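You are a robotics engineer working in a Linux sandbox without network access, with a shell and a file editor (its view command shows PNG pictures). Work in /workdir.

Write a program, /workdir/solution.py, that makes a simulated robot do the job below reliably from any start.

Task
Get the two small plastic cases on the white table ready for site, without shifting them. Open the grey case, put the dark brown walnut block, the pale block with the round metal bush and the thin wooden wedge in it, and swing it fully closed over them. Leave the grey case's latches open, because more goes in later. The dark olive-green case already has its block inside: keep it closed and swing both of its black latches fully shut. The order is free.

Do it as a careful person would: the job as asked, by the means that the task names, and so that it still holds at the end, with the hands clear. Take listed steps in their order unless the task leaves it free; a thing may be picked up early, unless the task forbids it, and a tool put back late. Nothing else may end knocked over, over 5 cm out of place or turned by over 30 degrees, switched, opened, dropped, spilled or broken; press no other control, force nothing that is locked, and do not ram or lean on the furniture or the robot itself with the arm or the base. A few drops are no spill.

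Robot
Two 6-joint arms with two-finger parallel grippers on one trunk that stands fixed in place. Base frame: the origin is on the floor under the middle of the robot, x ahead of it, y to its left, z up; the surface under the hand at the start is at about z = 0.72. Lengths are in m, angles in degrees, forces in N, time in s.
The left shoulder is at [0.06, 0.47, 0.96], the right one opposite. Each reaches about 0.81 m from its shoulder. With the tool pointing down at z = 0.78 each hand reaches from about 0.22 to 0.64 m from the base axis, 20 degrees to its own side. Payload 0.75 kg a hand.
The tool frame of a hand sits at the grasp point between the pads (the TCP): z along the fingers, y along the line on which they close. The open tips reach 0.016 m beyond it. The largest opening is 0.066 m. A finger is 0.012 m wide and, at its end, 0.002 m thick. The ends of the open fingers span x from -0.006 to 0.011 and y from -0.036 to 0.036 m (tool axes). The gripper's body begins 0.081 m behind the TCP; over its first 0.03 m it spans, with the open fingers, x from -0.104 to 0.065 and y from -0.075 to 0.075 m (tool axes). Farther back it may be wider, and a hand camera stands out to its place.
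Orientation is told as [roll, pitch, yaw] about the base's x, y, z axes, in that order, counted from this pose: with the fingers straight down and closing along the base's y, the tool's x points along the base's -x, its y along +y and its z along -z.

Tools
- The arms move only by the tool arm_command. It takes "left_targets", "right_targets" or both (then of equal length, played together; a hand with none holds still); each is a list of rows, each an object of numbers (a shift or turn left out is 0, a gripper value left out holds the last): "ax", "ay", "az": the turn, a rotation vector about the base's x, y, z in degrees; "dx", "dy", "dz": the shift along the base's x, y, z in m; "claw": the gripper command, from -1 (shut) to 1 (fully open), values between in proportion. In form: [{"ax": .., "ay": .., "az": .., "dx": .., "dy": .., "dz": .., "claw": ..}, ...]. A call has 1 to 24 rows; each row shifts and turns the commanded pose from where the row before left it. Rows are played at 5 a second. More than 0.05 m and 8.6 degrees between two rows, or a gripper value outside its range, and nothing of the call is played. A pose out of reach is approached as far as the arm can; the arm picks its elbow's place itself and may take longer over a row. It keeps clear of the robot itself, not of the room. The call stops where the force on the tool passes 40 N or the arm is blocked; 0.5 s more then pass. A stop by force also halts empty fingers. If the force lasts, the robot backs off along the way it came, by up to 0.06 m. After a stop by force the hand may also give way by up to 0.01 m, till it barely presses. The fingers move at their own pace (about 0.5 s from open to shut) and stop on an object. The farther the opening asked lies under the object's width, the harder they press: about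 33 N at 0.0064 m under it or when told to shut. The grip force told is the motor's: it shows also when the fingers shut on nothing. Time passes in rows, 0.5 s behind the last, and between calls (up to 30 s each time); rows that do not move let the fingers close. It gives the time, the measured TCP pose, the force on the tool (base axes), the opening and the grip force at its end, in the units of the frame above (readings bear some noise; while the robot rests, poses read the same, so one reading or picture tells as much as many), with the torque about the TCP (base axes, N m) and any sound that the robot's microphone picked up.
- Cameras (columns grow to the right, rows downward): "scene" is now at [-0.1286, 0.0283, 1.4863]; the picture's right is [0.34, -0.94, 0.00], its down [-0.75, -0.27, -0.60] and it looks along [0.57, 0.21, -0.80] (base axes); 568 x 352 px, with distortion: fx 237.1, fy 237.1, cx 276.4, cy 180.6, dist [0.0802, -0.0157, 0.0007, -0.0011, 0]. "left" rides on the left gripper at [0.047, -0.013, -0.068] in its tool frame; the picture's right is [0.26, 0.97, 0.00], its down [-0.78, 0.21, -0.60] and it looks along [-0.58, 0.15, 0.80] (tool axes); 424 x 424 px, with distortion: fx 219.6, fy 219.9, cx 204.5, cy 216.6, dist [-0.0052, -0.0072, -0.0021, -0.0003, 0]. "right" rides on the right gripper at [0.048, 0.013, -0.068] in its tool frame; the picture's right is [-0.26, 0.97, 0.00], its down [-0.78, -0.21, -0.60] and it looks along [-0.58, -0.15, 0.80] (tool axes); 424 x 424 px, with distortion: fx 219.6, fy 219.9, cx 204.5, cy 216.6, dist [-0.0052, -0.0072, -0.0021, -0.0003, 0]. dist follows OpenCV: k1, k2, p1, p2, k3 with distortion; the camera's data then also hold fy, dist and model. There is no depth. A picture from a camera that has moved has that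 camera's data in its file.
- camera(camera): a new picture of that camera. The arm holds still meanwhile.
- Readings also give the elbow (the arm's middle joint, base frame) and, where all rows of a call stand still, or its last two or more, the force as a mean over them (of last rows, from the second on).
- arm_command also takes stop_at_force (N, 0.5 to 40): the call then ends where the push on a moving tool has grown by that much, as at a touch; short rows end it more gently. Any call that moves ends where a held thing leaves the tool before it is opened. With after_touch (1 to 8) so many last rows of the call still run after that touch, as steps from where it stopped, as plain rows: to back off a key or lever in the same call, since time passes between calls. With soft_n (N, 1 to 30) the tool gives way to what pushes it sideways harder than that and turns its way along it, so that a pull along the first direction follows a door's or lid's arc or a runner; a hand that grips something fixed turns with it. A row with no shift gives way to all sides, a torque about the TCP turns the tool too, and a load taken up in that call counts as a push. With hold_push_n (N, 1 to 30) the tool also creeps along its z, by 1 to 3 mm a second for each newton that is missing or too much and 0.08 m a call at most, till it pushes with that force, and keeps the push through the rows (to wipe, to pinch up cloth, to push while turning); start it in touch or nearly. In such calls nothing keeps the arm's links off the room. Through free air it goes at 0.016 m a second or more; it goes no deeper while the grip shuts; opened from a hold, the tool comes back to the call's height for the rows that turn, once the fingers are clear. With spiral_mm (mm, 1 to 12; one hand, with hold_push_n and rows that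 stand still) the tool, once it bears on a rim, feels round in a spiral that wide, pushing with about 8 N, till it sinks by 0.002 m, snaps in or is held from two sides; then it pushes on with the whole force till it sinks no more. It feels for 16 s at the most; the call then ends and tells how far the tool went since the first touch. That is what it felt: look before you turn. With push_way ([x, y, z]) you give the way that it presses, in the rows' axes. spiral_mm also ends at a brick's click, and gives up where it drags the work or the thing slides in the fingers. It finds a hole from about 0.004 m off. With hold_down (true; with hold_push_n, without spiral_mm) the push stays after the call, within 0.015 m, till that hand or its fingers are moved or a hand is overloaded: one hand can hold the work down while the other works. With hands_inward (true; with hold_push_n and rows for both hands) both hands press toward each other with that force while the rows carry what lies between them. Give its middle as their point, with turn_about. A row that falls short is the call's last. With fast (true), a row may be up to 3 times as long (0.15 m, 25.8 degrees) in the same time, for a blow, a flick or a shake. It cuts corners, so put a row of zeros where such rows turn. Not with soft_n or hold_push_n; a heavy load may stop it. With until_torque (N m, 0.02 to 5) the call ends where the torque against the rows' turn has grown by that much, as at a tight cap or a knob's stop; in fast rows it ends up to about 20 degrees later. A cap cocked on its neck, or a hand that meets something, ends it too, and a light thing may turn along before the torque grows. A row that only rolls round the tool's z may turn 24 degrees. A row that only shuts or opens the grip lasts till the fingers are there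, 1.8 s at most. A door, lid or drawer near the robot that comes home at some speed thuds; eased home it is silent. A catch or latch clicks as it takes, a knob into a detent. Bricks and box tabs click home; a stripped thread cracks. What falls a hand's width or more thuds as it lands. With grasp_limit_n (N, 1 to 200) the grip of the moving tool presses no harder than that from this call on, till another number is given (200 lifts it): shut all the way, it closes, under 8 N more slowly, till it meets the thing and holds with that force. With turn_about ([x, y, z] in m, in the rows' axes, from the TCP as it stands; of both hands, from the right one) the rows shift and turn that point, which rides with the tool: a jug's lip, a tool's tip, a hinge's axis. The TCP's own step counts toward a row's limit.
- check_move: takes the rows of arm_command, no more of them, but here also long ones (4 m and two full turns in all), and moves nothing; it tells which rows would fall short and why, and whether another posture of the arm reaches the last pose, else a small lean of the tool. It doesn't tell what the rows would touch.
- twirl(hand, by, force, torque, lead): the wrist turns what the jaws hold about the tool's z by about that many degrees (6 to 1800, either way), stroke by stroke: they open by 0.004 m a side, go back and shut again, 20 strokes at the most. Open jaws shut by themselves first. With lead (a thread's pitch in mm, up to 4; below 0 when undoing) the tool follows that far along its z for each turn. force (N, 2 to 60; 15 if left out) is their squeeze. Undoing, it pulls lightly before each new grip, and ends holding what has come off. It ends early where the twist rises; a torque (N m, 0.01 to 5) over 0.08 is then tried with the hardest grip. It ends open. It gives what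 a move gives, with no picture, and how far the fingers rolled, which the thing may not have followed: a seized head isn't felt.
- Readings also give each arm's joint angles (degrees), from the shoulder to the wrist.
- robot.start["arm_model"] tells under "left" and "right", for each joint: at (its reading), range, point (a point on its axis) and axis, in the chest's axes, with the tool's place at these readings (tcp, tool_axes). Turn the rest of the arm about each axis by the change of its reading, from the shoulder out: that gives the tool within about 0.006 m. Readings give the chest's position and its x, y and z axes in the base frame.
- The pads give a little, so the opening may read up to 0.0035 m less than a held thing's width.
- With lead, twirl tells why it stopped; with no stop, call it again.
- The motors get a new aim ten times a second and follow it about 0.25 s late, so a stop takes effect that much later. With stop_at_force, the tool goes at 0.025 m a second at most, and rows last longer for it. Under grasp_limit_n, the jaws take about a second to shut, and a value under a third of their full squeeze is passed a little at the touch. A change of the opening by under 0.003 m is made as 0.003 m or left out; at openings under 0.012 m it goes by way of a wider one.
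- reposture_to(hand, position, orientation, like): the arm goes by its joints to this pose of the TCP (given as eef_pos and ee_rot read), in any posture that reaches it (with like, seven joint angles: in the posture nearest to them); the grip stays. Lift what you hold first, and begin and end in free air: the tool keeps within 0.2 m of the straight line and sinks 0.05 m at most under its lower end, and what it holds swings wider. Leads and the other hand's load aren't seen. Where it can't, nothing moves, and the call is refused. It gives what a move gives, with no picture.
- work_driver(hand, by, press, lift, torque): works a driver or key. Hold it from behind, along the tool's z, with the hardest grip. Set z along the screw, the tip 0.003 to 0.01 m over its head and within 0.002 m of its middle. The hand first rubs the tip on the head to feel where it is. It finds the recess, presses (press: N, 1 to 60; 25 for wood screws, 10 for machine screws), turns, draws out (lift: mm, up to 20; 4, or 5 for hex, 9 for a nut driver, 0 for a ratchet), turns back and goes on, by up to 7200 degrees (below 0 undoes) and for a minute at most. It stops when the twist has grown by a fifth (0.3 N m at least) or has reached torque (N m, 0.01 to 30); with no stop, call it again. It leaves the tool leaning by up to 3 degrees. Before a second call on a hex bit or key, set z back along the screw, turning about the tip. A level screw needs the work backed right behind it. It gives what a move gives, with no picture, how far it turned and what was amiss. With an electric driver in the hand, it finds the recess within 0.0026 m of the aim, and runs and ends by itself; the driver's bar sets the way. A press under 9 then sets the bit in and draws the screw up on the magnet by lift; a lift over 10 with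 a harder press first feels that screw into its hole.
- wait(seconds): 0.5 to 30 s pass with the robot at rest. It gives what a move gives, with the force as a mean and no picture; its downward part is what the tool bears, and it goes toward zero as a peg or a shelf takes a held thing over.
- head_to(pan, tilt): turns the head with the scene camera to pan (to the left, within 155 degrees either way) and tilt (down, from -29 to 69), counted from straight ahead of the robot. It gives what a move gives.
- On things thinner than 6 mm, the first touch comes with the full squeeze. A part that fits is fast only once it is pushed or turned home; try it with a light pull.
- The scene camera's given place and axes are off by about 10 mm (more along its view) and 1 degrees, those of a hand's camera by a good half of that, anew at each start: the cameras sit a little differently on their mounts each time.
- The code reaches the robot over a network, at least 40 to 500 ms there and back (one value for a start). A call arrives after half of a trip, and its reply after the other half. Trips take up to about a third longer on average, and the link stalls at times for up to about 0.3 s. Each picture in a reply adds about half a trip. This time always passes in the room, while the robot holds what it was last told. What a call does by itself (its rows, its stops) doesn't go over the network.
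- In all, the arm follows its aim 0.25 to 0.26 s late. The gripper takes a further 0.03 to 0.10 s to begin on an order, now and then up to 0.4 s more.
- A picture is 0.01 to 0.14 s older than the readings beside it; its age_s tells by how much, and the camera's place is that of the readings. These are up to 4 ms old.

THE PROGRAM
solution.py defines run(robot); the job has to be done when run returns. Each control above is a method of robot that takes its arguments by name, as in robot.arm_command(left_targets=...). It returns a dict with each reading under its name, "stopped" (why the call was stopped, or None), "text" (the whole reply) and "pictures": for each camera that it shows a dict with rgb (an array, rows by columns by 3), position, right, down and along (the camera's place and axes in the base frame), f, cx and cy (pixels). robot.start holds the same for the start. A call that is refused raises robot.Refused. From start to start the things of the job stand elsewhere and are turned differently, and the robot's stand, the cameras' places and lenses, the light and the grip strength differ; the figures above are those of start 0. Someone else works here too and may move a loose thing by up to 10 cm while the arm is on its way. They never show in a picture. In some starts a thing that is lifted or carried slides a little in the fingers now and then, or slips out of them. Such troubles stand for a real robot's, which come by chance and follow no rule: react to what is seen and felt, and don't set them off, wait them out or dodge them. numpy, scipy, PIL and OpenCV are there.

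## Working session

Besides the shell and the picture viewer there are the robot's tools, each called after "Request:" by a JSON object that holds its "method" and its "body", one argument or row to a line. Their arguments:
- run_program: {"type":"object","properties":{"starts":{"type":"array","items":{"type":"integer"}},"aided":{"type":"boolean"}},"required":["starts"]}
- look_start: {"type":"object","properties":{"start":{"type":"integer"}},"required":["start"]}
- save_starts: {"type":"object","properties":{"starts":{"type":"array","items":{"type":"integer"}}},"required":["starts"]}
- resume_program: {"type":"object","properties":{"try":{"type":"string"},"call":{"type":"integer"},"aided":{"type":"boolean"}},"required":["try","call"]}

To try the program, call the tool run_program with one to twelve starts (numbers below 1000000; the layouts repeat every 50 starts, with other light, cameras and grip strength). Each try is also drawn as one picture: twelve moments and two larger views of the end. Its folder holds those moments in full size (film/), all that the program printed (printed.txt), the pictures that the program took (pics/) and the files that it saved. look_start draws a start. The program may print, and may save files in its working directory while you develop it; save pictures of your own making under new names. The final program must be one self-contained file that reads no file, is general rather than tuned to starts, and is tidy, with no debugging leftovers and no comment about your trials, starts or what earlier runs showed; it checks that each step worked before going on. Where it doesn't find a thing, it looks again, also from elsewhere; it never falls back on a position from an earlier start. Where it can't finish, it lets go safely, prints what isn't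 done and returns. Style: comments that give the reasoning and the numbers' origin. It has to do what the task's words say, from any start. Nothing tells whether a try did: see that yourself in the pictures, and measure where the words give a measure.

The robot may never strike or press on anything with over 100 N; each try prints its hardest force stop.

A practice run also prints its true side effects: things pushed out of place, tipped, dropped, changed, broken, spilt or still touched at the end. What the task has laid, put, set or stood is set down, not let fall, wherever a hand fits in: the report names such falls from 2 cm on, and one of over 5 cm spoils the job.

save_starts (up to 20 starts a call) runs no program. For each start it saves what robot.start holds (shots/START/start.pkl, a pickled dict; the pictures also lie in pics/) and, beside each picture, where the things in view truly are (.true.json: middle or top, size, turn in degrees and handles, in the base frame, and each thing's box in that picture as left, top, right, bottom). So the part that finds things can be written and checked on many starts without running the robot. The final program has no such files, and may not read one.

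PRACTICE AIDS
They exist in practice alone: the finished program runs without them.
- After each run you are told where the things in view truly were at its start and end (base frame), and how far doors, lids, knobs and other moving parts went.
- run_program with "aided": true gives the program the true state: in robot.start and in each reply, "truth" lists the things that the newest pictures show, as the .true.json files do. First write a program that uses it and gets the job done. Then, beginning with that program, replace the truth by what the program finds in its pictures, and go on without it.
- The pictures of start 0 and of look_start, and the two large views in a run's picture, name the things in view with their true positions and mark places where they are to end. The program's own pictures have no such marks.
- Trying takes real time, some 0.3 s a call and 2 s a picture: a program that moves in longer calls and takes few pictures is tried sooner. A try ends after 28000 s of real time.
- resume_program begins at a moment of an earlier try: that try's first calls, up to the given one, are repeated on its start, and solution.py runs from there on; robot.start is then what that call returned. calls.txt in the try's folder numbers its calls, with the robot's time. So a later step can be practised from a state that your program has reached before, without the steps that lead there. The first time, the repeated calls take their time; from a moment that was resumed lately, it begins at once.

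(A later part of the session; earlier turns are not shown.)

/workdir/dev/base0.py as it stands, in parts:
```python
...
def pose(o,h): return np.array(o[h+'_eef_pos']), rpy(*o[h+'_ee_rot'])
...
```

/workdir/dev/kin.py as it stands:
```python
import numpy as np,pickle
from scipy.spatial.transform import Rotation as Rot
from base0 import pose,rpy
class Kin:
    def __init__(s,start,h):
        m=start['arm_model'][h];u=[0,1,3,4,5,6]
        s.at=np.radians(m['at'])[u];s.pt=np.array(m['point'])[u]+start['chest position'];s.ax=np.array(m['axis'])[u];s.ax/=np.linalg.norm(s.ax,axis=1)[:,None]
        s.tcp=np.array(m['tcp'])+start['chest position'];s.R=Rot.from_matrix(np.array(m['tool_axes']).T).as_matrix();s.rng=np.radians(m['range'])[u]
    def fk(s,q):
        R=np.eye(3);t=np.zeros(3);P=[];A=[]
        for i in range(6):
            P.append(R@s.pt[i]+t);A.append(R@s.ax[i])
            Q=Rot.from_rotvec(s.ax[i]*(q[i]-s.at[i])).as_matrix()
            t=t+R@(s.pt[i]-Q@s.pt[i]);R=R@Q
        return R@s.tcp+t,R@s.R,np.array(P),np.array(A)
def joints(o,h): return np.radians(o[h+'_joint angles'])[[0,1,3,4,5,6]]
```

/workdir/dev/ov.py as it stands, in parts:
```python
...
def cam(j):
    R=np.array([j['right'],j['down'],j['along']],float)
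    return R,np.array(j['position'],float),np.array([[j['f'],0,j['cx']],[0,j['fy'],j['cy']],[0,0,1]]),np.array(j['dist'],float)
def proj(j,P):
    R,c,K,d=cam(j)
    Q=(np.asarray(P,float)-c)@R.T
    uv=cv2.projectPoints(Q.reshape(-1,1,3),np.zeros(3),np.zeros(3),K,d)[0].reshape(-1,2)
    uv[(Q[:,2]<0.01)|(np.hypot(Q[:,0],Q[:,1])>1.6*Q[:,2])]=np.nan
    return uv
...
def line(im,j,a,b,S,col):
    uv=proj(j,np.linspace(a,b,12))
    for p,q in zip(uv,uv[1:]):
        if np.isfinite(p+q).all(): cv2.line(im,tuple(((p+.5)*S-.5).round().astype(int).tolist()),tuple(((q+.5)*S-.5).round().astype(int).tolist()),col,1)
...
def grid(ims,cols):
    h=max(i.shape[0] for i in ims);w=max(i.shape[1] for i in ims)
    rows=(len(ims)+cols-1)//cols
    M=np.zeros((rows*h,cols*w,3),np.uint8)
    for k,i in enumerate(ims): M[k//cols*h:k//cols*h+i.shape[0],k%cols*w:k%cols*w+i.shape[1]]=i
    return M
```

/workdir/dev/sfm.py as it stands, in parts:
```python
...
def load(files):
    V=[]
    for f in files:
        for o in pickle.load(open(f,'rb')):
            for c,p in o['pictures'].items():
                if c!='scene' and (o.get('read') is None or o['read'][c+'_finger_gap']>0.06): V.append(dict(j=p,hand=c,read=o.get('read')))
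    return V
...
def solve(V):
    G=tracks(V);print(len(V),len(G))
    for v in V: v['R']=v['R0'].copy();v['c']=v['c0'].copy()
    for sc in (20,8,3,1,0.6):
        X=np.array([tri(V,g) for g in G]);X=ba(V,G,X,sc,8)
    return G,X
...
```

```bash
cd /workdir; cat >> dev/kin.py <<'E'
def ik(K,p,R,q):
    q=q.copy()
    for i in range(30):
        p0,R0,P,A=K.fk(q); J=np.r_[np.cross(A,p0-P).T,A.T]
        e=np.r_[p-p0,Rot.from_matrix(R@R0.T).as_rotvec()]
        q+=np.linalg.solve(J.T@J+1e-6*np.eye(6),J.T@e)
        if np.abs(e).max()<1e-6:break
    return q
E
cat > dev/t4.py <<'E'
import sys; sys.path.insert(0,'dev')
from kin import *
np.set_printoptions(suppress=True,linewidth=180)
s=int(sys.argv[1])
L=pickle.load(open(f'runs/005_start{s}/log.pkl','rb'))
K=Kin(pickle.load(open(f'shots/{s}/start.pkl','rb')),'left')
prev=None
for k,(p,R,o,t) in enumerate(L):
    q=joints(o,'left');pm,Rm=pose(o,'left');qm=ik(K,pm,Rm,q);qc=ik(K,p,R,q)
    if prev is None:prev=qc
    if int(sys.argv[2])<=k<int(sys.argv[3]): print(k,t,o['clock'],'cmd',((p-[.33,.3,.9])*1000).round(),'err',((pm-p)*1000).round(1),'dq',np.degrees(qc-prev).round(1),'lag',np.degrees(qm-qc).round(2),'fkerr',((K.fk(q)[0]-pm)*1000).round(1).tolist() if k%10==0 else '')
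    prev=qc
E
python3 dev/t4.py 0 0 40;  python3 dev/t4.py 0 71 136
```

```text
0 m 1.4 cmd [0. 0. 0.] err [-0.9 -1.3 -0.7] dq [0. 0. 0. 0. 0. 0.] lag [ 0.29  0.49 -0.45 -0.02  0.69  0.2 ] fkerr [-0.0, 0.2, -0.2]
1 w 2.5 cmd [0. 0. 0.] err [-2.  -0.9 -2.3] dq [ 0.  0. -0. -0.  0.  0.] lag [ 0.34  0.47 -0.06 -0.02  0.32  0.25] fkerr 
2 w 3.6 cmd [0. 0. 0.] err [-2.1 -0.9 -2.4] dq [0. 0. 0. 0. 0. 0.] lag [ 0.35  0.46 -0.04 -0.02  0.3   0.26] fkerr 
3 w 4.8 cmd [0. 0. 0.] err [-2.3 -0.8 -2.4] dq [ 0. -0.  0. -0. -0.  0.] lag [ 0.35  0.43  0.01 -0.02  0.29  0.26] fkerr 
4 w 5.9 cmd [0. 0. 0.] err [-2.4 -0.8 -2.4] dq [ 0. -0.  0. -0. -0.  0.] lag [ 0.36  0.41  0.03 -0.02  0.28  0.27] fkerr 
5 w 8.5 cmd [0. 0. 0.] err [-2.7 -0.6 -2.5] dq [-0.  0. -0.  0.  0. -0.] lag [ 0.4   0.31  0.18 -0.08  0.15  0.34] fkerr 
6 w 14.1 cmd [0. 0. 0.] err [-3.  -0.6 -2.4] dq [0. 0. 0. 0. 0. 0.] lag [ 0.42  0.26  0.22 -0.08  0.16  0.27] fkerr 
7 m 15.0 cmd [2. 0. 0.] err [-4.6 -0.1 -2.3] dq [-0.2  0.3 -0.4 -0.   0.1 -0.2] lag [ 0.5  -0.03  0.56 -0.08  0.11  0.54] fkerr 
8 m 15.8 cmd [4. 0. 0.] err [-5.7  1.1 -1.9] dq [-0.2  0.3 -0.4 -0.   0.1 -0.2] lag [ 0.37 -0.37  0.9   0.01  0.06  0.36] fkerr 
9 m 16.6 cmd [6. 0. 0.] err [-4.5  0.6  0.1] dq [-0.2  0.3 -0.4 -0.   0.1 -0.2] lag [ 0.35 -0.63  0.77 -0.04 -0.01  0.37] fkerr 
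10 m 17.4 cmd [8. 0. 0.] err [-4.1  1.   1.6] dq [-0.2  0.3 -0.4 -0.   0.1 -0.2] lag [ 0.26 -0.89  0.77 -0.06  0.03  0.29] fkerr [0.2, -0.3, 0.1]
11 m 18.3 cmd [10.  0.  0.] err [-3.6  1.4  2.8] dq [-0.2  0.3 -0.4 -0.   0.1 -0.2] lag [ 0.16 -1.11  0.78 -0.08  0.02  0.21] fkerr 
12 m 19.1 cmd [12.  0.  0.] err [-3.3  1.6  3.1] dq [-0.2  0.3 -0.4 -0.   0.1 -0.2] lag [ 0.05 -1.14  0.77  0.02  0.02  0.04] fkerr 
13 m 19.9 cmd [14.  0.  0.] err [-2.5  0.9  2.8] dq [-0.2  0.3 -0.4 -0.   0.1 -0.2] lag [ 0.11 -0.98  0.64 -0.04 -0.1   0.13] fkerr 
14 m 20.7 cmd [16.  0.  0.] err [-3.4  0.9  2.6] dq [-0.2  0.3 -0.4 -0.   0.1 -0.2] lag [ 0.19 -1.09  0.83 -0.04 -0.18  0.21] fkerr 
15 m 21.6 cmd [14.  0.  0.] err [-0.9  0.6  3.1] dq [ 0.2 -0.3  0.4  0.  -0.1  0.2] lag [ 0.01 -0.76  0.28 -0.04  0.03  0.03] fkerr 
16 m 22.4 cmd [12.  0.  0.] err [1.1 0.6 3.1] dq [ 0.2 -0.3  0.4  0.  -0.1  0.2] lag [-0.17 -0.47 -0.09 -0.04  0.11 -0.15] fkerr 
17 m 23.2 cmd [10.  0.  0.] err [1.8 0.1 2.4] dq [ 0.2 -0.3  0.4  0.  -0.1  0.2] lag [-0.17 -0.13 -0.37 -0.02  0.28 -0.26] fkerr 
18 m 24.0 cmd [8. 0. 0.] err [1.  1.2 0.4] dq [ 0.2 -0.3  0.4  0.  -0.1  0.2] lag [-0.28  0.13 -0.25  0.02  0.35 -0.29] fkerr 
19 m 24.8 cmd [6. 0. 0.] err [ 0.2  1.5 -1.5] dq [ 0.2 -0.3  0.4  0.  -0.1  0.2] lag [-0.25  0.4  -0.17  0.    0.35 -0.25] fkerr 
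20 m 25.7 cmd [4. 0. 0.] err [ 0.6  1.4 -2.3] dq [ 0.2 -0.3  0.4  0.  -0.1  0.2] lag [-0.28  0.68 -0.34  0.03  0.47 -0.3 ] fkerr [-0.2, -0.3, 0.1]
21 m 26.5 cmd [2. 0. 0.] err [ 0.2  1.8 -3.2] dq [ 0.2 -0.3  0.4  0.  -0.1  0.2] lag [-0.24  0.79 -0.28 -0.1   0.48 -0.19] fkerr 
22 m 27.3 cmd [0. 0. 0.] err [ 0.   1.9 -2.8] dq [ 0.2 -0.3  0.4  0.  -0.1  0.2] lag [-0.29  0.68 -0.23 -0.    0.48 -0.29] fkerr 
23 m 28.1 cmd [-2.  0.  0.] err [-0.9  1.6 -3.3] dq [ 0.2 -0.3  0.4  0.  -0.1  0.2] lag [-0.11  0.67 -0.09 -0.1   0.41 -0.16] fkerr 
24 m 29.0 cmd [-4.  0.  0.] err [-0.9  1.5 -3.2] dq [ 0.2 -0.3  0.4  0.  -0.1  0.2] lag [-0.09  0.67 -0.11 -0.09  0.43 -0.15] fkerr 
25 m 29.8 cmd [-6.  0.  0.] err [ 0.2  1.4 -2.5] dq [ 0.2 -0.3  0.4  0.  -0.1  0.2] lag [-0.24  0.73 -0.34  0.01  0.55 -0.35] fkerr 
26 m 30.6 cmd [-8.  0.  0.] err [ 0.   1.7 -3.1] dq [ 0.2 -0.3  0.4  0.  -0.1  0.2] lag [-0.22  0.77 -0.25 -0.09  0.47 -0.27] fkerr 
27 m 31.4 cmd [-10.   0.   0.] err [-1.   1.5 -2.9] dq [ 0.2 -0.3  0.4  0.  -0.1  0.2] lag [-0.09  0.63 -0.11 -0.08  0.48 -0.05] fkerr 
28 m 32.2 cmd [-12.   0.   0.] err [-0.9  1.6 -3. ] dq [ 0.2 -0.3  0.3  0.  -0.1  0.2] lag [-0.12  0.64 -0.1  -0.07  0.46 -0.08] fkerr 
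29 m 33.1 cmd [-14.   0.   0.] err [-0.6  1.  -3. ] dq [ 0.2 -0.3  0.3  0.  -0.1  0.2] lag [-0.06  0.74 -0.22 -0.07  0.48 -0.02] fkerr 
30 m 33.9 cmd [-16.   0.   0.] err [-0.1  1.3 -3. ] dq [ 0.2 -0.3  0.3  0.  -0.1  0.2] lag [-0.16  0.79 -0.27 -0.07  0.48 -0.12] fkerr [0.0, -0.0, -0.1]
31 m 34.7 cmd [-14.   0.   0.] err [-2.2  1.3 -2.9] dq [-0.2  0.3 -0.3 -0.   0.1 -0.2] lag [ 0.06  0.48  0.08 -0.07  0.44  0.09] fkerr 
32 m 35.5 cmd [-12.   0.   0.] err [-3.9  1.5 -2.8] dq [-0.2  0.3 -0.3 -0.   0.1 -0.2] lag [ 0.21  0.21  0.39 -0.07  0.4   0.24] fkerr 
33 m 36.4 cmd [-10.   0.   0.] err [-4.4  2.1 -2.1] dq [-0.2  0.3 -0.3 -0.   0.1 -0.2] lag [ 0.18 -0.13  0.64 -0.1   0.27  0.33] fkerr 
34 m 37.2 cmd [-8.  0.  0.] err [-3.7  1.7 -0.4] dq [-0.2  0.3 -0.4 -0.   0.1 -0.2] lag [ 0.17 -0.39  0.58 -0.1   0.23  0.32] fkerr 
35 m 38.0 cmd [-6.  0.  0.] err [-3.5  1.4  1.2] dq [-0.2  0.3 -0.4 -0.   0.1 -0.2] lag [ 0.15 -0.68  0.56 -0.03  0.25  0.17] fkerr 
36 m 38.8 cmd [-4.  0.  0.] err [-3.1  1.1  2.8] dq [-0.2  0.3 -0.4 -0.   0.1 -0.2] lag [ 0.19 -1.02  0.63 -0.09  0.09  0.23] fkerr 
37 m 39.7 cmd [-2.  0.  0.] err [-3.2  1.6  2.8] dq [-0.2  0.3 -0.4 -0.   0.1 -0.2] lag [ 0.06 -1.11  0.75  0.01  0.    0.06] fkerr 
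38 m 40.5 cmd [0. 0. 0.] err [-2.5  0.5  2.5] dq [-0.2  0.3 -0.4 -0.   0.1 -0.2] lag [ 0.16 -0.88  0.53  0.01 -0.01  0.15] fkerr 
39 m 41.3 cmd [0. 2. 0.] err [-1.8 -0.3  2.4] dq [-0.3 -0.2  0.2 -0.  -0.  -0.3] lag [ 0.21 -0.7   0.33  0.01  0.01  0.2 ] fkerr 
71 m 67.7 cmd [0. 0. 2.] err [-1.7  0.1 -3.9] dq [-0.  -0.2 -0.2 -0.   0.4  0. ] lag [ 0.16  0.59  0.15 -0.02 -0.01  0.17] fkerr 
72 m 68.5 cmd [0. 0. 4.] err [-2.6  0.7 -6. ] dq [-0.  -0.2 -0.2 -0.   0.4  0. ] lag [ 0.16  0.84  0.31 -0.03 -0.06  0.17] fkerr 
73 m 69.3 cmd [0. 0. 6.] err [-3.7  1.5 -6.2] dq [-0.  -0.2 -0.2 -0.   0.4  0. ] lag [ 0.13  0.75  0.46 -0.    0.09  0.13] fkerr 
74 m 70.1 cmd [0. 0. 8.] err [-4.1  1.6 -7.3] dq [-0.  -0.2 -0.2 -0.   0.4  0. ] lag [ 0.15  0.79  0.65 -0.   -0.14  0.15] fkerr 
75 m 70.9 cmd [ 0.  0. 10.] err [-4.   1.4 -6.8] dq [ 0.  -0.2 -0.2 -0.   0.4  0. ] lag [ 0.17  0.77  0.58 -0.   -0.04  0.17] fkerr 
76 m 71.8 cmd [ 0.  0. 12.] err [-3.9  1.3 -6.8] dq [ 0.  -0.2 -0.2 -0.   0.4  0. ] lag [ 0.18  0.78  0.55 -0.   -0.03  0.17] fkerr 
77 m 72.6 cmd [ 0.  0. 14.] err [-3.5  1.3 -6.6] dq [ 0.  -0.2 -0.2 -0.   0.4  0. ] lag [ 0.14  0.81  0.47 -0.    0.02  0.14] fkerr 
78 m 73.4 cmd [ 0.  0. 16.] err [-3.4  2.  -6.5] dq [ 0.  -0.2 -0.2 -0.   0.4  0. ] lag [ 0.03  0.74  0.53 -0.01  0.03  0.02] fkerr 
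79 m 74.2 cmd [ 0.  0. 14.] err [-3.   1.9 -4.1] dq [-0.   0.2  0.2  0.  -0.4 -0. ] lag [ 0.    0.58  0.21 -0.01  0.52 -0.  ] fkerr 
80 m 75.1 cmd [ 0.  0. 12.] err [-2.4  1.3 -1.8] dq [-0.   0.2  0.2  0.  -0.4 -0. ] lag [0.03 0.28 0.06 0.   0.6  0.03] fkerr [0.2, 0.0, -0.1]
81 m 75.9 cmd [ 0.  0. 10.] err [-1.3  0.8  0.2] dq [-0.   0.2  0.2  0.  -0.4 -0. ] lag [-0.    0.07 -0.13  0.01  0.64 -0.01] fkerr 
82 m 76.7 cmd [0. 0. 8.] err [-0.2  0.2  2. ] dq [-0.   0.2  0.2  0.  -0.4 -0. ] lag [-0.02 -0.11 -0.3   0.02  0.64 -0.04] fkerr 
83 m 77.5 cmd [0. 0. 6.] err [-0.4  0.2  2.9] dq [ 0.   0.2  0.2  0.  -0.4 -0. ] lag [ 0.01 -0.37 -0.19 -0.    0.56  0.01] fkerr 
84 m 78.3 cmd [0. 0. 4.] err [-0.3  0.1  4.5] dq [ 0.   0.2  0.2  0.  -0.4 -0. ] lag [ 0.05 -0.56 -0.31 -0.06  0.78  0.08] fkerr 
85 m 79.2 cmd [0. 0. 2.] err [ 0.1 -0.3  5.7] dq [ 0.   0.2  0.2  0.  -0.4 -0. ] lag [ 0.03 -0.76 -0.33  0.01  0.73  0.02] fkerr 
86 m 80.0 cmd [0. 0. 0.] err [0.4 0.  6.5] dq [ 0.   0.2  0.2  0.  -0.4 -0. ] lag [-0.03 -0.96 -0.26 -0.01  0.64 -0.02] fkerr 
87 m 80.8 cmd [ 0.  0. -2.] err [ 0.5 -0.4  6.6] dq [ 0.   0.2  0.2  0.  -0.4 -0. ] lag [ 0.   -1.01 -0.22  0.02  0.51  0.09] fkerr 
88 m 81.6 cmd [ 0.  0. -4.] err [ 0.6 -0.1  6.5] dq [ 0.   0.2  0.2  0.  -0.4 -0. ] lag [-0.05 -1.02 -0.19  0.02  0.48  0.03] fkerr 
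89 m 82.5 cmd [ 0.  0. -6.] err [ 0.7 -0.3  6.6] dq [ 0.   0.2  0.2  0.  -0.4 -0. ] lag [ 0.02 -0.97 -0.27 -0.08  0.57  0.06] fkerr 
90 m 83.3 cmd [ 0.  0. -8.] err [ 0.5 -0.3  6.6] dq [ 0.   0.2  0.2  0.  -0.4 -0. ] lag [-0.01 -1.04 -0.18  0.02  0.5  -0.03] fkerr [0.4, -0.3, -0.1]
91 m 84.1 cmd [  0.   0. -10.] err [ 1.  -0.4  6.6] dq [ 0.   0.2  0.2  0.  -0.4 -0. ] lag [-0.05 -0.97 -0.28  0.02  0.52 -0.06] fkerr 
92 m 84.9 cmd [  0.   0. -12.] err [ 0.4 -0.2  6.7] dq [ 0.   0.2  0.2  0.  -0.4 -0. ] lag [-0.02 -1.09 -0.15  0.02  0.52 -0.03] fkerr 
93 m 85.8 cmd [  0.   0. -14.] err [0.1 0.1 7. ] dq [ 0.   0.2  0.2  0.  -0.4 -0. ] lag [-0.04 -1.2  -0.08  0.02  0.55  0.05] fkerr 
94 m 86.6 cmd [  0.   0. -16.] err [ 0.6 -0.1  7. ] dq [ 0.   0.2  0.2  0.  -0.4 -0. ] lag [-0.   -1.09 -0.22 -0.08  0.64  0.14] fkerr 
95 m 87.4 cmd [  0.   0. -14.] err [0.5 0.  4.8] dq [-0.  -0.2 -0.2 -0.   0.4  0. ] lag [-0.01 -0.86 -0.01 -0.08  0.2   0.14] fkerr 
96 m 88.2 cmd [  0.   0. -12.] err [0.1 0.2 2.6] dq [-0.  -0.2 -0.2 -0.   0.4  0. ] lag [-0.03 -0.63  0.21 -0.02 -0.16  0.08] fkerr 
97 m 89.0 cmd [  0.   0. -10.] err [-1.1  1.   0.4] dq [-0.  -0.2 -0.2 -0.   0.4  0. ] lag [-0.07 -0.37  0.38  0.04 -0.15 -0.09] fkerr 
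98 m 89.9 cmd [ 0.  0. -8.] err [-2.7  1.8 -1.5] dq [-0.  -0.2 -0.2 -0.   0.4  0. ] lag [-0.01 -0.16  0.55 -0.01 -0.03 -0.  ] fkerr 
99 m 90.7 cmd [ 0.  0. -6.] err [-3.2  2.1 -3.4] dq [-0.  -0.2 -0.2 -0.   0.4  0. ] lag [-0.02  0.08  0.68  0.01 -0.18 -0.03] fkerr 
100 m 91.5 cmd [ 0.  0. -4.] err [-3.4  2.3 -4.3] dq [-0.  -0.2 -0.2 -0.   0.4  0. ] lag [ 0.01  0.29  0.62 -0.06 -0.05  0.04] fkerr [-0.3, -0.0, -0.3]
101 m 92.3 cmd [ 0.  0. -2.] err [-4.3  2.6 -5.6] dq [-0.  -0.2 -0.2 -0.   0.4  0. ] lag [ 0.    0.45  0.71  0.03  0.   -0.02] fkerr 
102 m 93.2 cmd [0. 0. 0.] err [-3.8  2.4 -6.4] dq [-0.  -0.2 -0.2 -0.   0.4  0. ] lag [ 0.    0.7   0.58 -0.01  0.03  0.  ] fkerr 
103 m 95.0 cmd [ 62. -80. -15.] err [-3.1  4.2  1.8] dq [ -0.9  13.9 -14.7  14.8  -4.9  32.9] lag [ 0.17 -0.91  0.83 -1.18  0.12  0.88] fkerr 
104 w 96.1 cmd [ 62. -80. -15.] err [-2.1  3.4  1.6] dq [ 0.  0. -0. -0.  0.  0.] lag [ 0.19 -0.75  0.63 -1.15  0.03  0.98] fkerr 
105 m 97.7 cmd [ 62. -80. -35.] err [1.2 0.9 5.9] dq [-0.   2.   1.4  0.7 -3.3 -1.1] lag [ 0.27 -0.9  -0.04 -1.31  0.13  1.54] fkerr 
106 m 100.9 cmd [57. 40. 45.] err [ 0.3 -1.3 -5.7] dq [ -3.1 -10.9  -1.8 -27.6  24.2 -82.2] lag [-0.41  1.21 -0.49  1.07  0.24 -0.72] fkerr 
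107 w 102.1 cmd [57. 40. 45.] err [-0.2 -0.4 -5.9] dq [ 0. -0.  0. -0. -0.  0.] lag [-0.47  1.12 -0.32  1.02  0.23 -0.86] fkerr 
108 m 103.7 cmd [57. 40. 25.] err [-0.2 -0.4  5.3] dq [ 0.   1.5  2.1 -0.2 -3.6  0.8] lag [-0.47 -0.41 -0.68  1.09  0.99 -1.25] fkerr 
109 m 105.9 cmd [  97. -141.   68.] err [-1.8  2.7  2. ] dq [  7.1  21.1 -40.5  24.3  17.7  56.7] lag [ 0.01 -0.99  1.18 -0.37 -0.54  0.08] fkerr 
110 w 107.0 cmd [  97. -141.   68.] err [-1.4  1.7  1.6] dq [ 0.  0. -0. -0.  0.  0.] lag [ 0.08 -0.8   0.94 -0.35 -0.53  0.25] fkerr [0.1, 0.3, -0.7]
111 m 108.7 cmd [  97. -141.   48.] err [-0.9  1.   5.9] dq [-0.   0.6  2.8  0.  -3.4 -0.7] lag [ 0.1  -1.    0.44 -0.32 -0.15  0.51] fkerr 
112 m 110.1 cmd [  8. -40. -17.] err [-1.3 -0.2 -3.1] dq [ -3.4 -22.7  47.7  -1.  -30.9   2.1] lag [ 0.25  0.85 -0.51 -0.36  0.82  0.37] fkerr 
113 w 111.2 cmd [  8. -40. -17.] err [-2.8  0.7 -3.3] dq [ 0. -0.  0. -0.  0.  0.] lag [ 0.26  0.52  0.01 -0.32  0.5   0.32] fkerr 
114 m 112.8 cmd [  8. -40. -37.] err [-1.2  0.5  6.9] dq [ 0.   2.3  1.5  0.6 -3.7 -0.9] lag [ 0.15 -1.43  0.37 -0.31  0.27  0.6 ] fkerr 
115 m 114.2 cmd [ 58. -50. 100.] err [-2.5  1.3  1.6] dq [  2.8   6.2 -37.3 -13.6  43.4   9.8] lag [ 0.07 -0.82  0.83 -0.05 -0.35  0.07] fkerr 
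116 w 115.4 cmd [ 58. -50. 100.] err [-1.9  1.4  3. ] dq [-0.  0. -0. -0.  0. -0.] lag [ 0.11 -0.71  0.42 -0.25  0.04  0.1 ] fkerr 
117 m 117.0 cmd [ 58. -50.  80.] err [0.  0.  6.4] dq [ 0.   0.6  3.   0.  -3.6  0.1] lag [ 0.1  -0.54 -0.51 -0.22  0.58 -0.01] fkerr 
118 m 118.6 cmd [ 70. -49.  -4.] err [-1.7 -0.5  6.9] dq [ -0.1   0.9  14.9  -2.5 -24.7 -31.9] lag [ 0.13 -0.99  0.03  0.16  0.56  0.1 ] fkerr 
119 w 119.7 cmd [ 70. -49.  -4.] err [-1.9 -0.2  5.2] dq [-0.  0. -0.  0.  0. -0.] lag [ 0.08 -0.99  0.38  0.22  0.08 -0.04] fkerr 
120 m 121.4 cmd [ 70. -49. -24.] err [-1.1 -0.2  6.9] dq [-0.   1.8  1.6 -0.1 -3.3  0.3] lag [-0.02 -1.15  0.26  0.3   0.21 -0.3 ] fkerr [0.1, 0.3, -0.1]
121 m 123.0 cmd [38. 81. 92.] err [-1.5 -1.1 -7.1] dq [-20.4 -22.7   6.5   7.3  16.5 -22. ] lag [ 0.08  0.87  0.46  0.29 -0.15 -0.08] fkerr 
122 w 124.1 cmd [38. 81. 92.] err [-1.3 -0.6 -5.8] dq [ 0.  0. -0. -0.  0.  0.] lag [-0.09  0.76  0.33  0.4  -0.01 -0.05] fkerr 
123 m 125.7 cmd [38. 81. 72.] err [0.1 0.8 3.8] dq [-0.   1.   2.8  0.  -3.8 -0.2] lag [-0.37 -0.32 -0.39  0.36  0.6  -0.32] fkerr 
124 m 127.3 cmd [ 55. -62.  27.] err [-3.   4.4  3.9] dq [ 26.7  16.3 -11.3 -14.8  -5.4  62.6] lag [-0.13 -1.42  1.25 -0.17 -0.26 -0.37] fkerr 
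125 w 128.5 cmd [ 55. -62.  27.] err [-2.1  3.2  3.8] dq [ 0.  0. -0.  0.  0.  0.] lag [ 0.12 -1.09  0.86 -0.59 -0.03  0.15] fkerr 
126 m 130.1 cmd [ 55. -62.   7.] err [0.1 0.3 6.7] dq [ 0.   1.6  1.9 -0.3 -3.4  0.8] lag [ 0.15 -0.97  0.06 -0.41  0.24  0.01] fkerr 
127 m 132.5 cmd [-27.  66.  74.] err [ 0.9 -2.8 -1.1] dq [-18.6 -21.5  13.9  13.   18.1 -80.5] lag [ 0.02  0.76 -0.52  0.62  0.29  0.32] fkerr 
128 w 133.6 cmd [-27.  66.  74.] err [-0.  -1.6 -0.6] dq [-0. -0. -0. -0.  0. -0.] lag [-0.11  0.58 -0.41  0.57  0.49 -0.09] fkerr 
129 m 135.3 cmd [-27.  66.  54.] err [-0.8  0.5  6.4] dq [-0.   1.4  2.6  0.  -3.9 -0. ] lag [-0.46 -0.83 -0.44  0.57  1.   -0.43] fkerr 
130 m 136.9 cmd [  14. -111.   34.] err [-4.3  5.1  2.9] dq [ 25.4  12.7 -11.8  -8.1 -20.9  28.2] lag [-0.4  -1.26  1.01  0.85  0.39 -0.98] fkerr [-0.2, -0.2, 0.1]
131 w 138.0 cmd [  14. -111.   34.] err [-4.1  3.3  2.7] dq [ 0.  0. -0. -0.  0.  0.] lag [-0.18 -1.1   0.88  0.69  0.2  -0.76] fkerr 
132 m 139.6 cmd [  14. -111.   14.] err [-1.   0.4  6.9] dq [-0.   1.6  2.  -0.3 -3.6  0.6] lag [-0.21 -1.12  0.11  0.7   0.28 -0.85] fkerr 
133 m 142.1 cmd [ 25. -98.  -9.] err [-3.   1.9  3.4] dq [-2.5  5.5 -3.3  0.7  4.1 58.7] lag [ 0.42 -0.93  0.7  -0.67  0.19  0.34] fkerr 
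134 w 143.2 cmd [ 25. -98.  -9.] err [-2.8  1.9  3.4] dq [-0. -0.  0.  0. -0. -0.] lag [ 0.4  -0.9   0.66 -0.67  0.21  0.42] fkerr 
135 m 144.8 cmd [ 25. -98. -29.] err [-1.  -0.2  6.3] dq [-0.   1.9  1.5 -0.3 -3.4  0.5] lag [ 0.33 -0.95  0.09 -0.45  0.47  0.4 ] fkerr 
```

```bash
cd /workdir; cat > dev/t1.py <<'E'
import sys; sys.path.insert(0,'dev')
from ov import *
L=pickle.load(open('dev/log4.pkl','rb'))
def crop(k,x0,y0,w,S):
    p=list(L[k]['pictures'].values())[0]
    im=p['rgb'][y0:y0+w,x0:x0+w,::-1]; im=(255*(im/255.)**0.45).astype(np.uint8)
    return cv2.resize(im,None,fx=S,fy=S,interpolation=cv2.INTER_CUBIC)
cv2.imwrite('dev/m1.png',grid([crop(32,0,0,424,2),crop(33,0,0,424,2),crop(33,90,120,100,8),crop(33,240,160,100,8)],2))
E
python3 dev/t1.py
```

```text
(no output)
```

View /workdir/dev/m1.png

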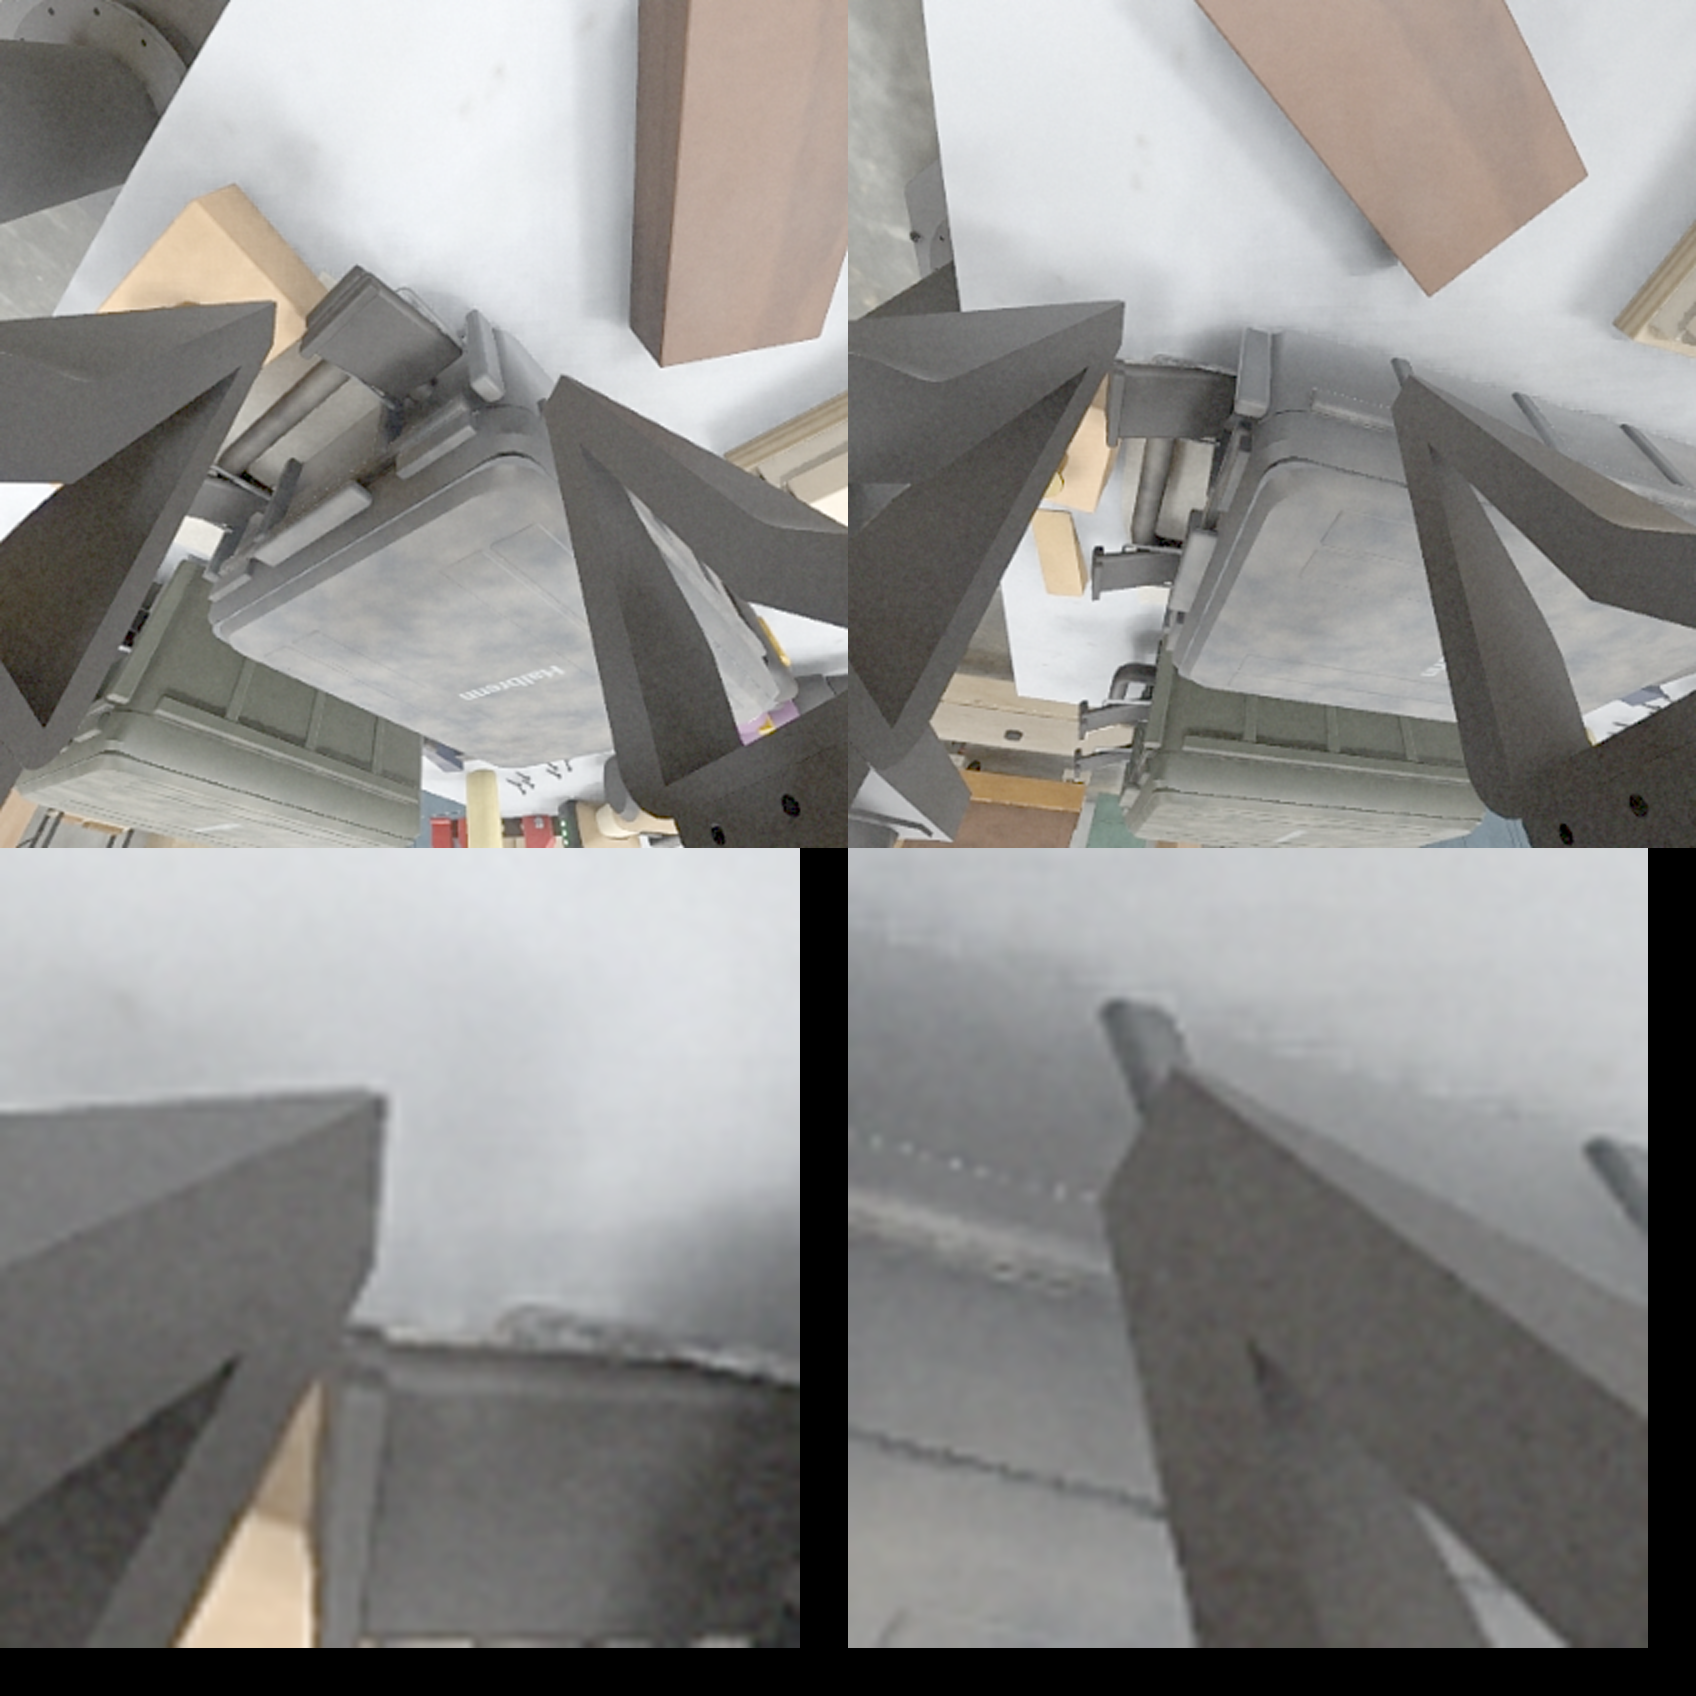

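```bash
cd /workdir; cat > dev/t5.py <<'E'
import sys; sys.path.insert(0,'dev')
from kin import *
from ov import *
np.set_printoptions(suppress=True,linewidth=180)
L=pickle.load(open('dev/log4.pkl','rb'))
M={'left':([-1,-1,-10.1],[-.26,.54,.11]),'right':([-.1,-.4,9.5],[.37,-.26,-.09])}
ims=[]
for h in M:
    os_=[o for o in L if o.get('hand')==h and o['read'][h+'_finger_gap']>0.065]
    g=np.percentile([o['pictures'][h]['rgb'].mean(2) for o in os_],80,axis=0).astype(np.uint8)
    cs=[];Rs=[]
    for o in os_:
        p,R=pose(o['read'],h);Rc,c,K,D=cam(o['pictures'][h]);cs.append((c-p)@R);Rs.append(Rc@R)
    c=np.mean(cs,0)+np.array(M[h][0])/1000;Rc=Rot.from_matrix(np.array(Rs)).mean().as_matrix()@Rot.from_rotvec(M[h][1],degrees=True).as_matrix().T
    j=dict(o['pictures'][h],position=c,right=Rc[0],down=Rc[1],along=Rc[2])
    print(h,np.mean(cs,0),np.std(cs,0))
    for y in(-.033,.033):
        xs,zs=np.meshgrid(np.arange(-40,40,.1)/1000,np.arange(-70,25,.1)/1000)
        uv=proj(j,np.c_[xs.ravel(),np.full(xs.size,y),zs.ravel()]).reshape(*xs.shape,2).astype(np.float32)
        im=cv2.remap((255*(g/255.)**.5).astype(np.uint8),np.nan_to_num(uv[...,0],nan=-9),np.nan_to_num(uv[...,1],nan=-9),cv2.INTER_CUBIC)
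        im=cv2.cvtColor(im,cv2.COLOR_GRAY2BGR)
        for x in range(0,800,100): cv2.line(im,(x,0),(x,950),(0,0,255) if x==400 else (255,150,0),1)
        for z in range(0,950,100): cv2.line(im,(0,z),(800,z),(0,0,255) if z==700 else (255,150,0),1)
        ims.append(im)
cv2.imwrite('dev/m1.png',grid(ims,2))
E
python3 dev/t5.py
```

```text
left [ 0.04713539 -0.01184731 -0.06684661] [0.00071877 0.00052593 0.00044734]
right [ 0.04847929  0.01196829 -0.0684483 ] [0.00039052 0.00044032 0.00042307]
```

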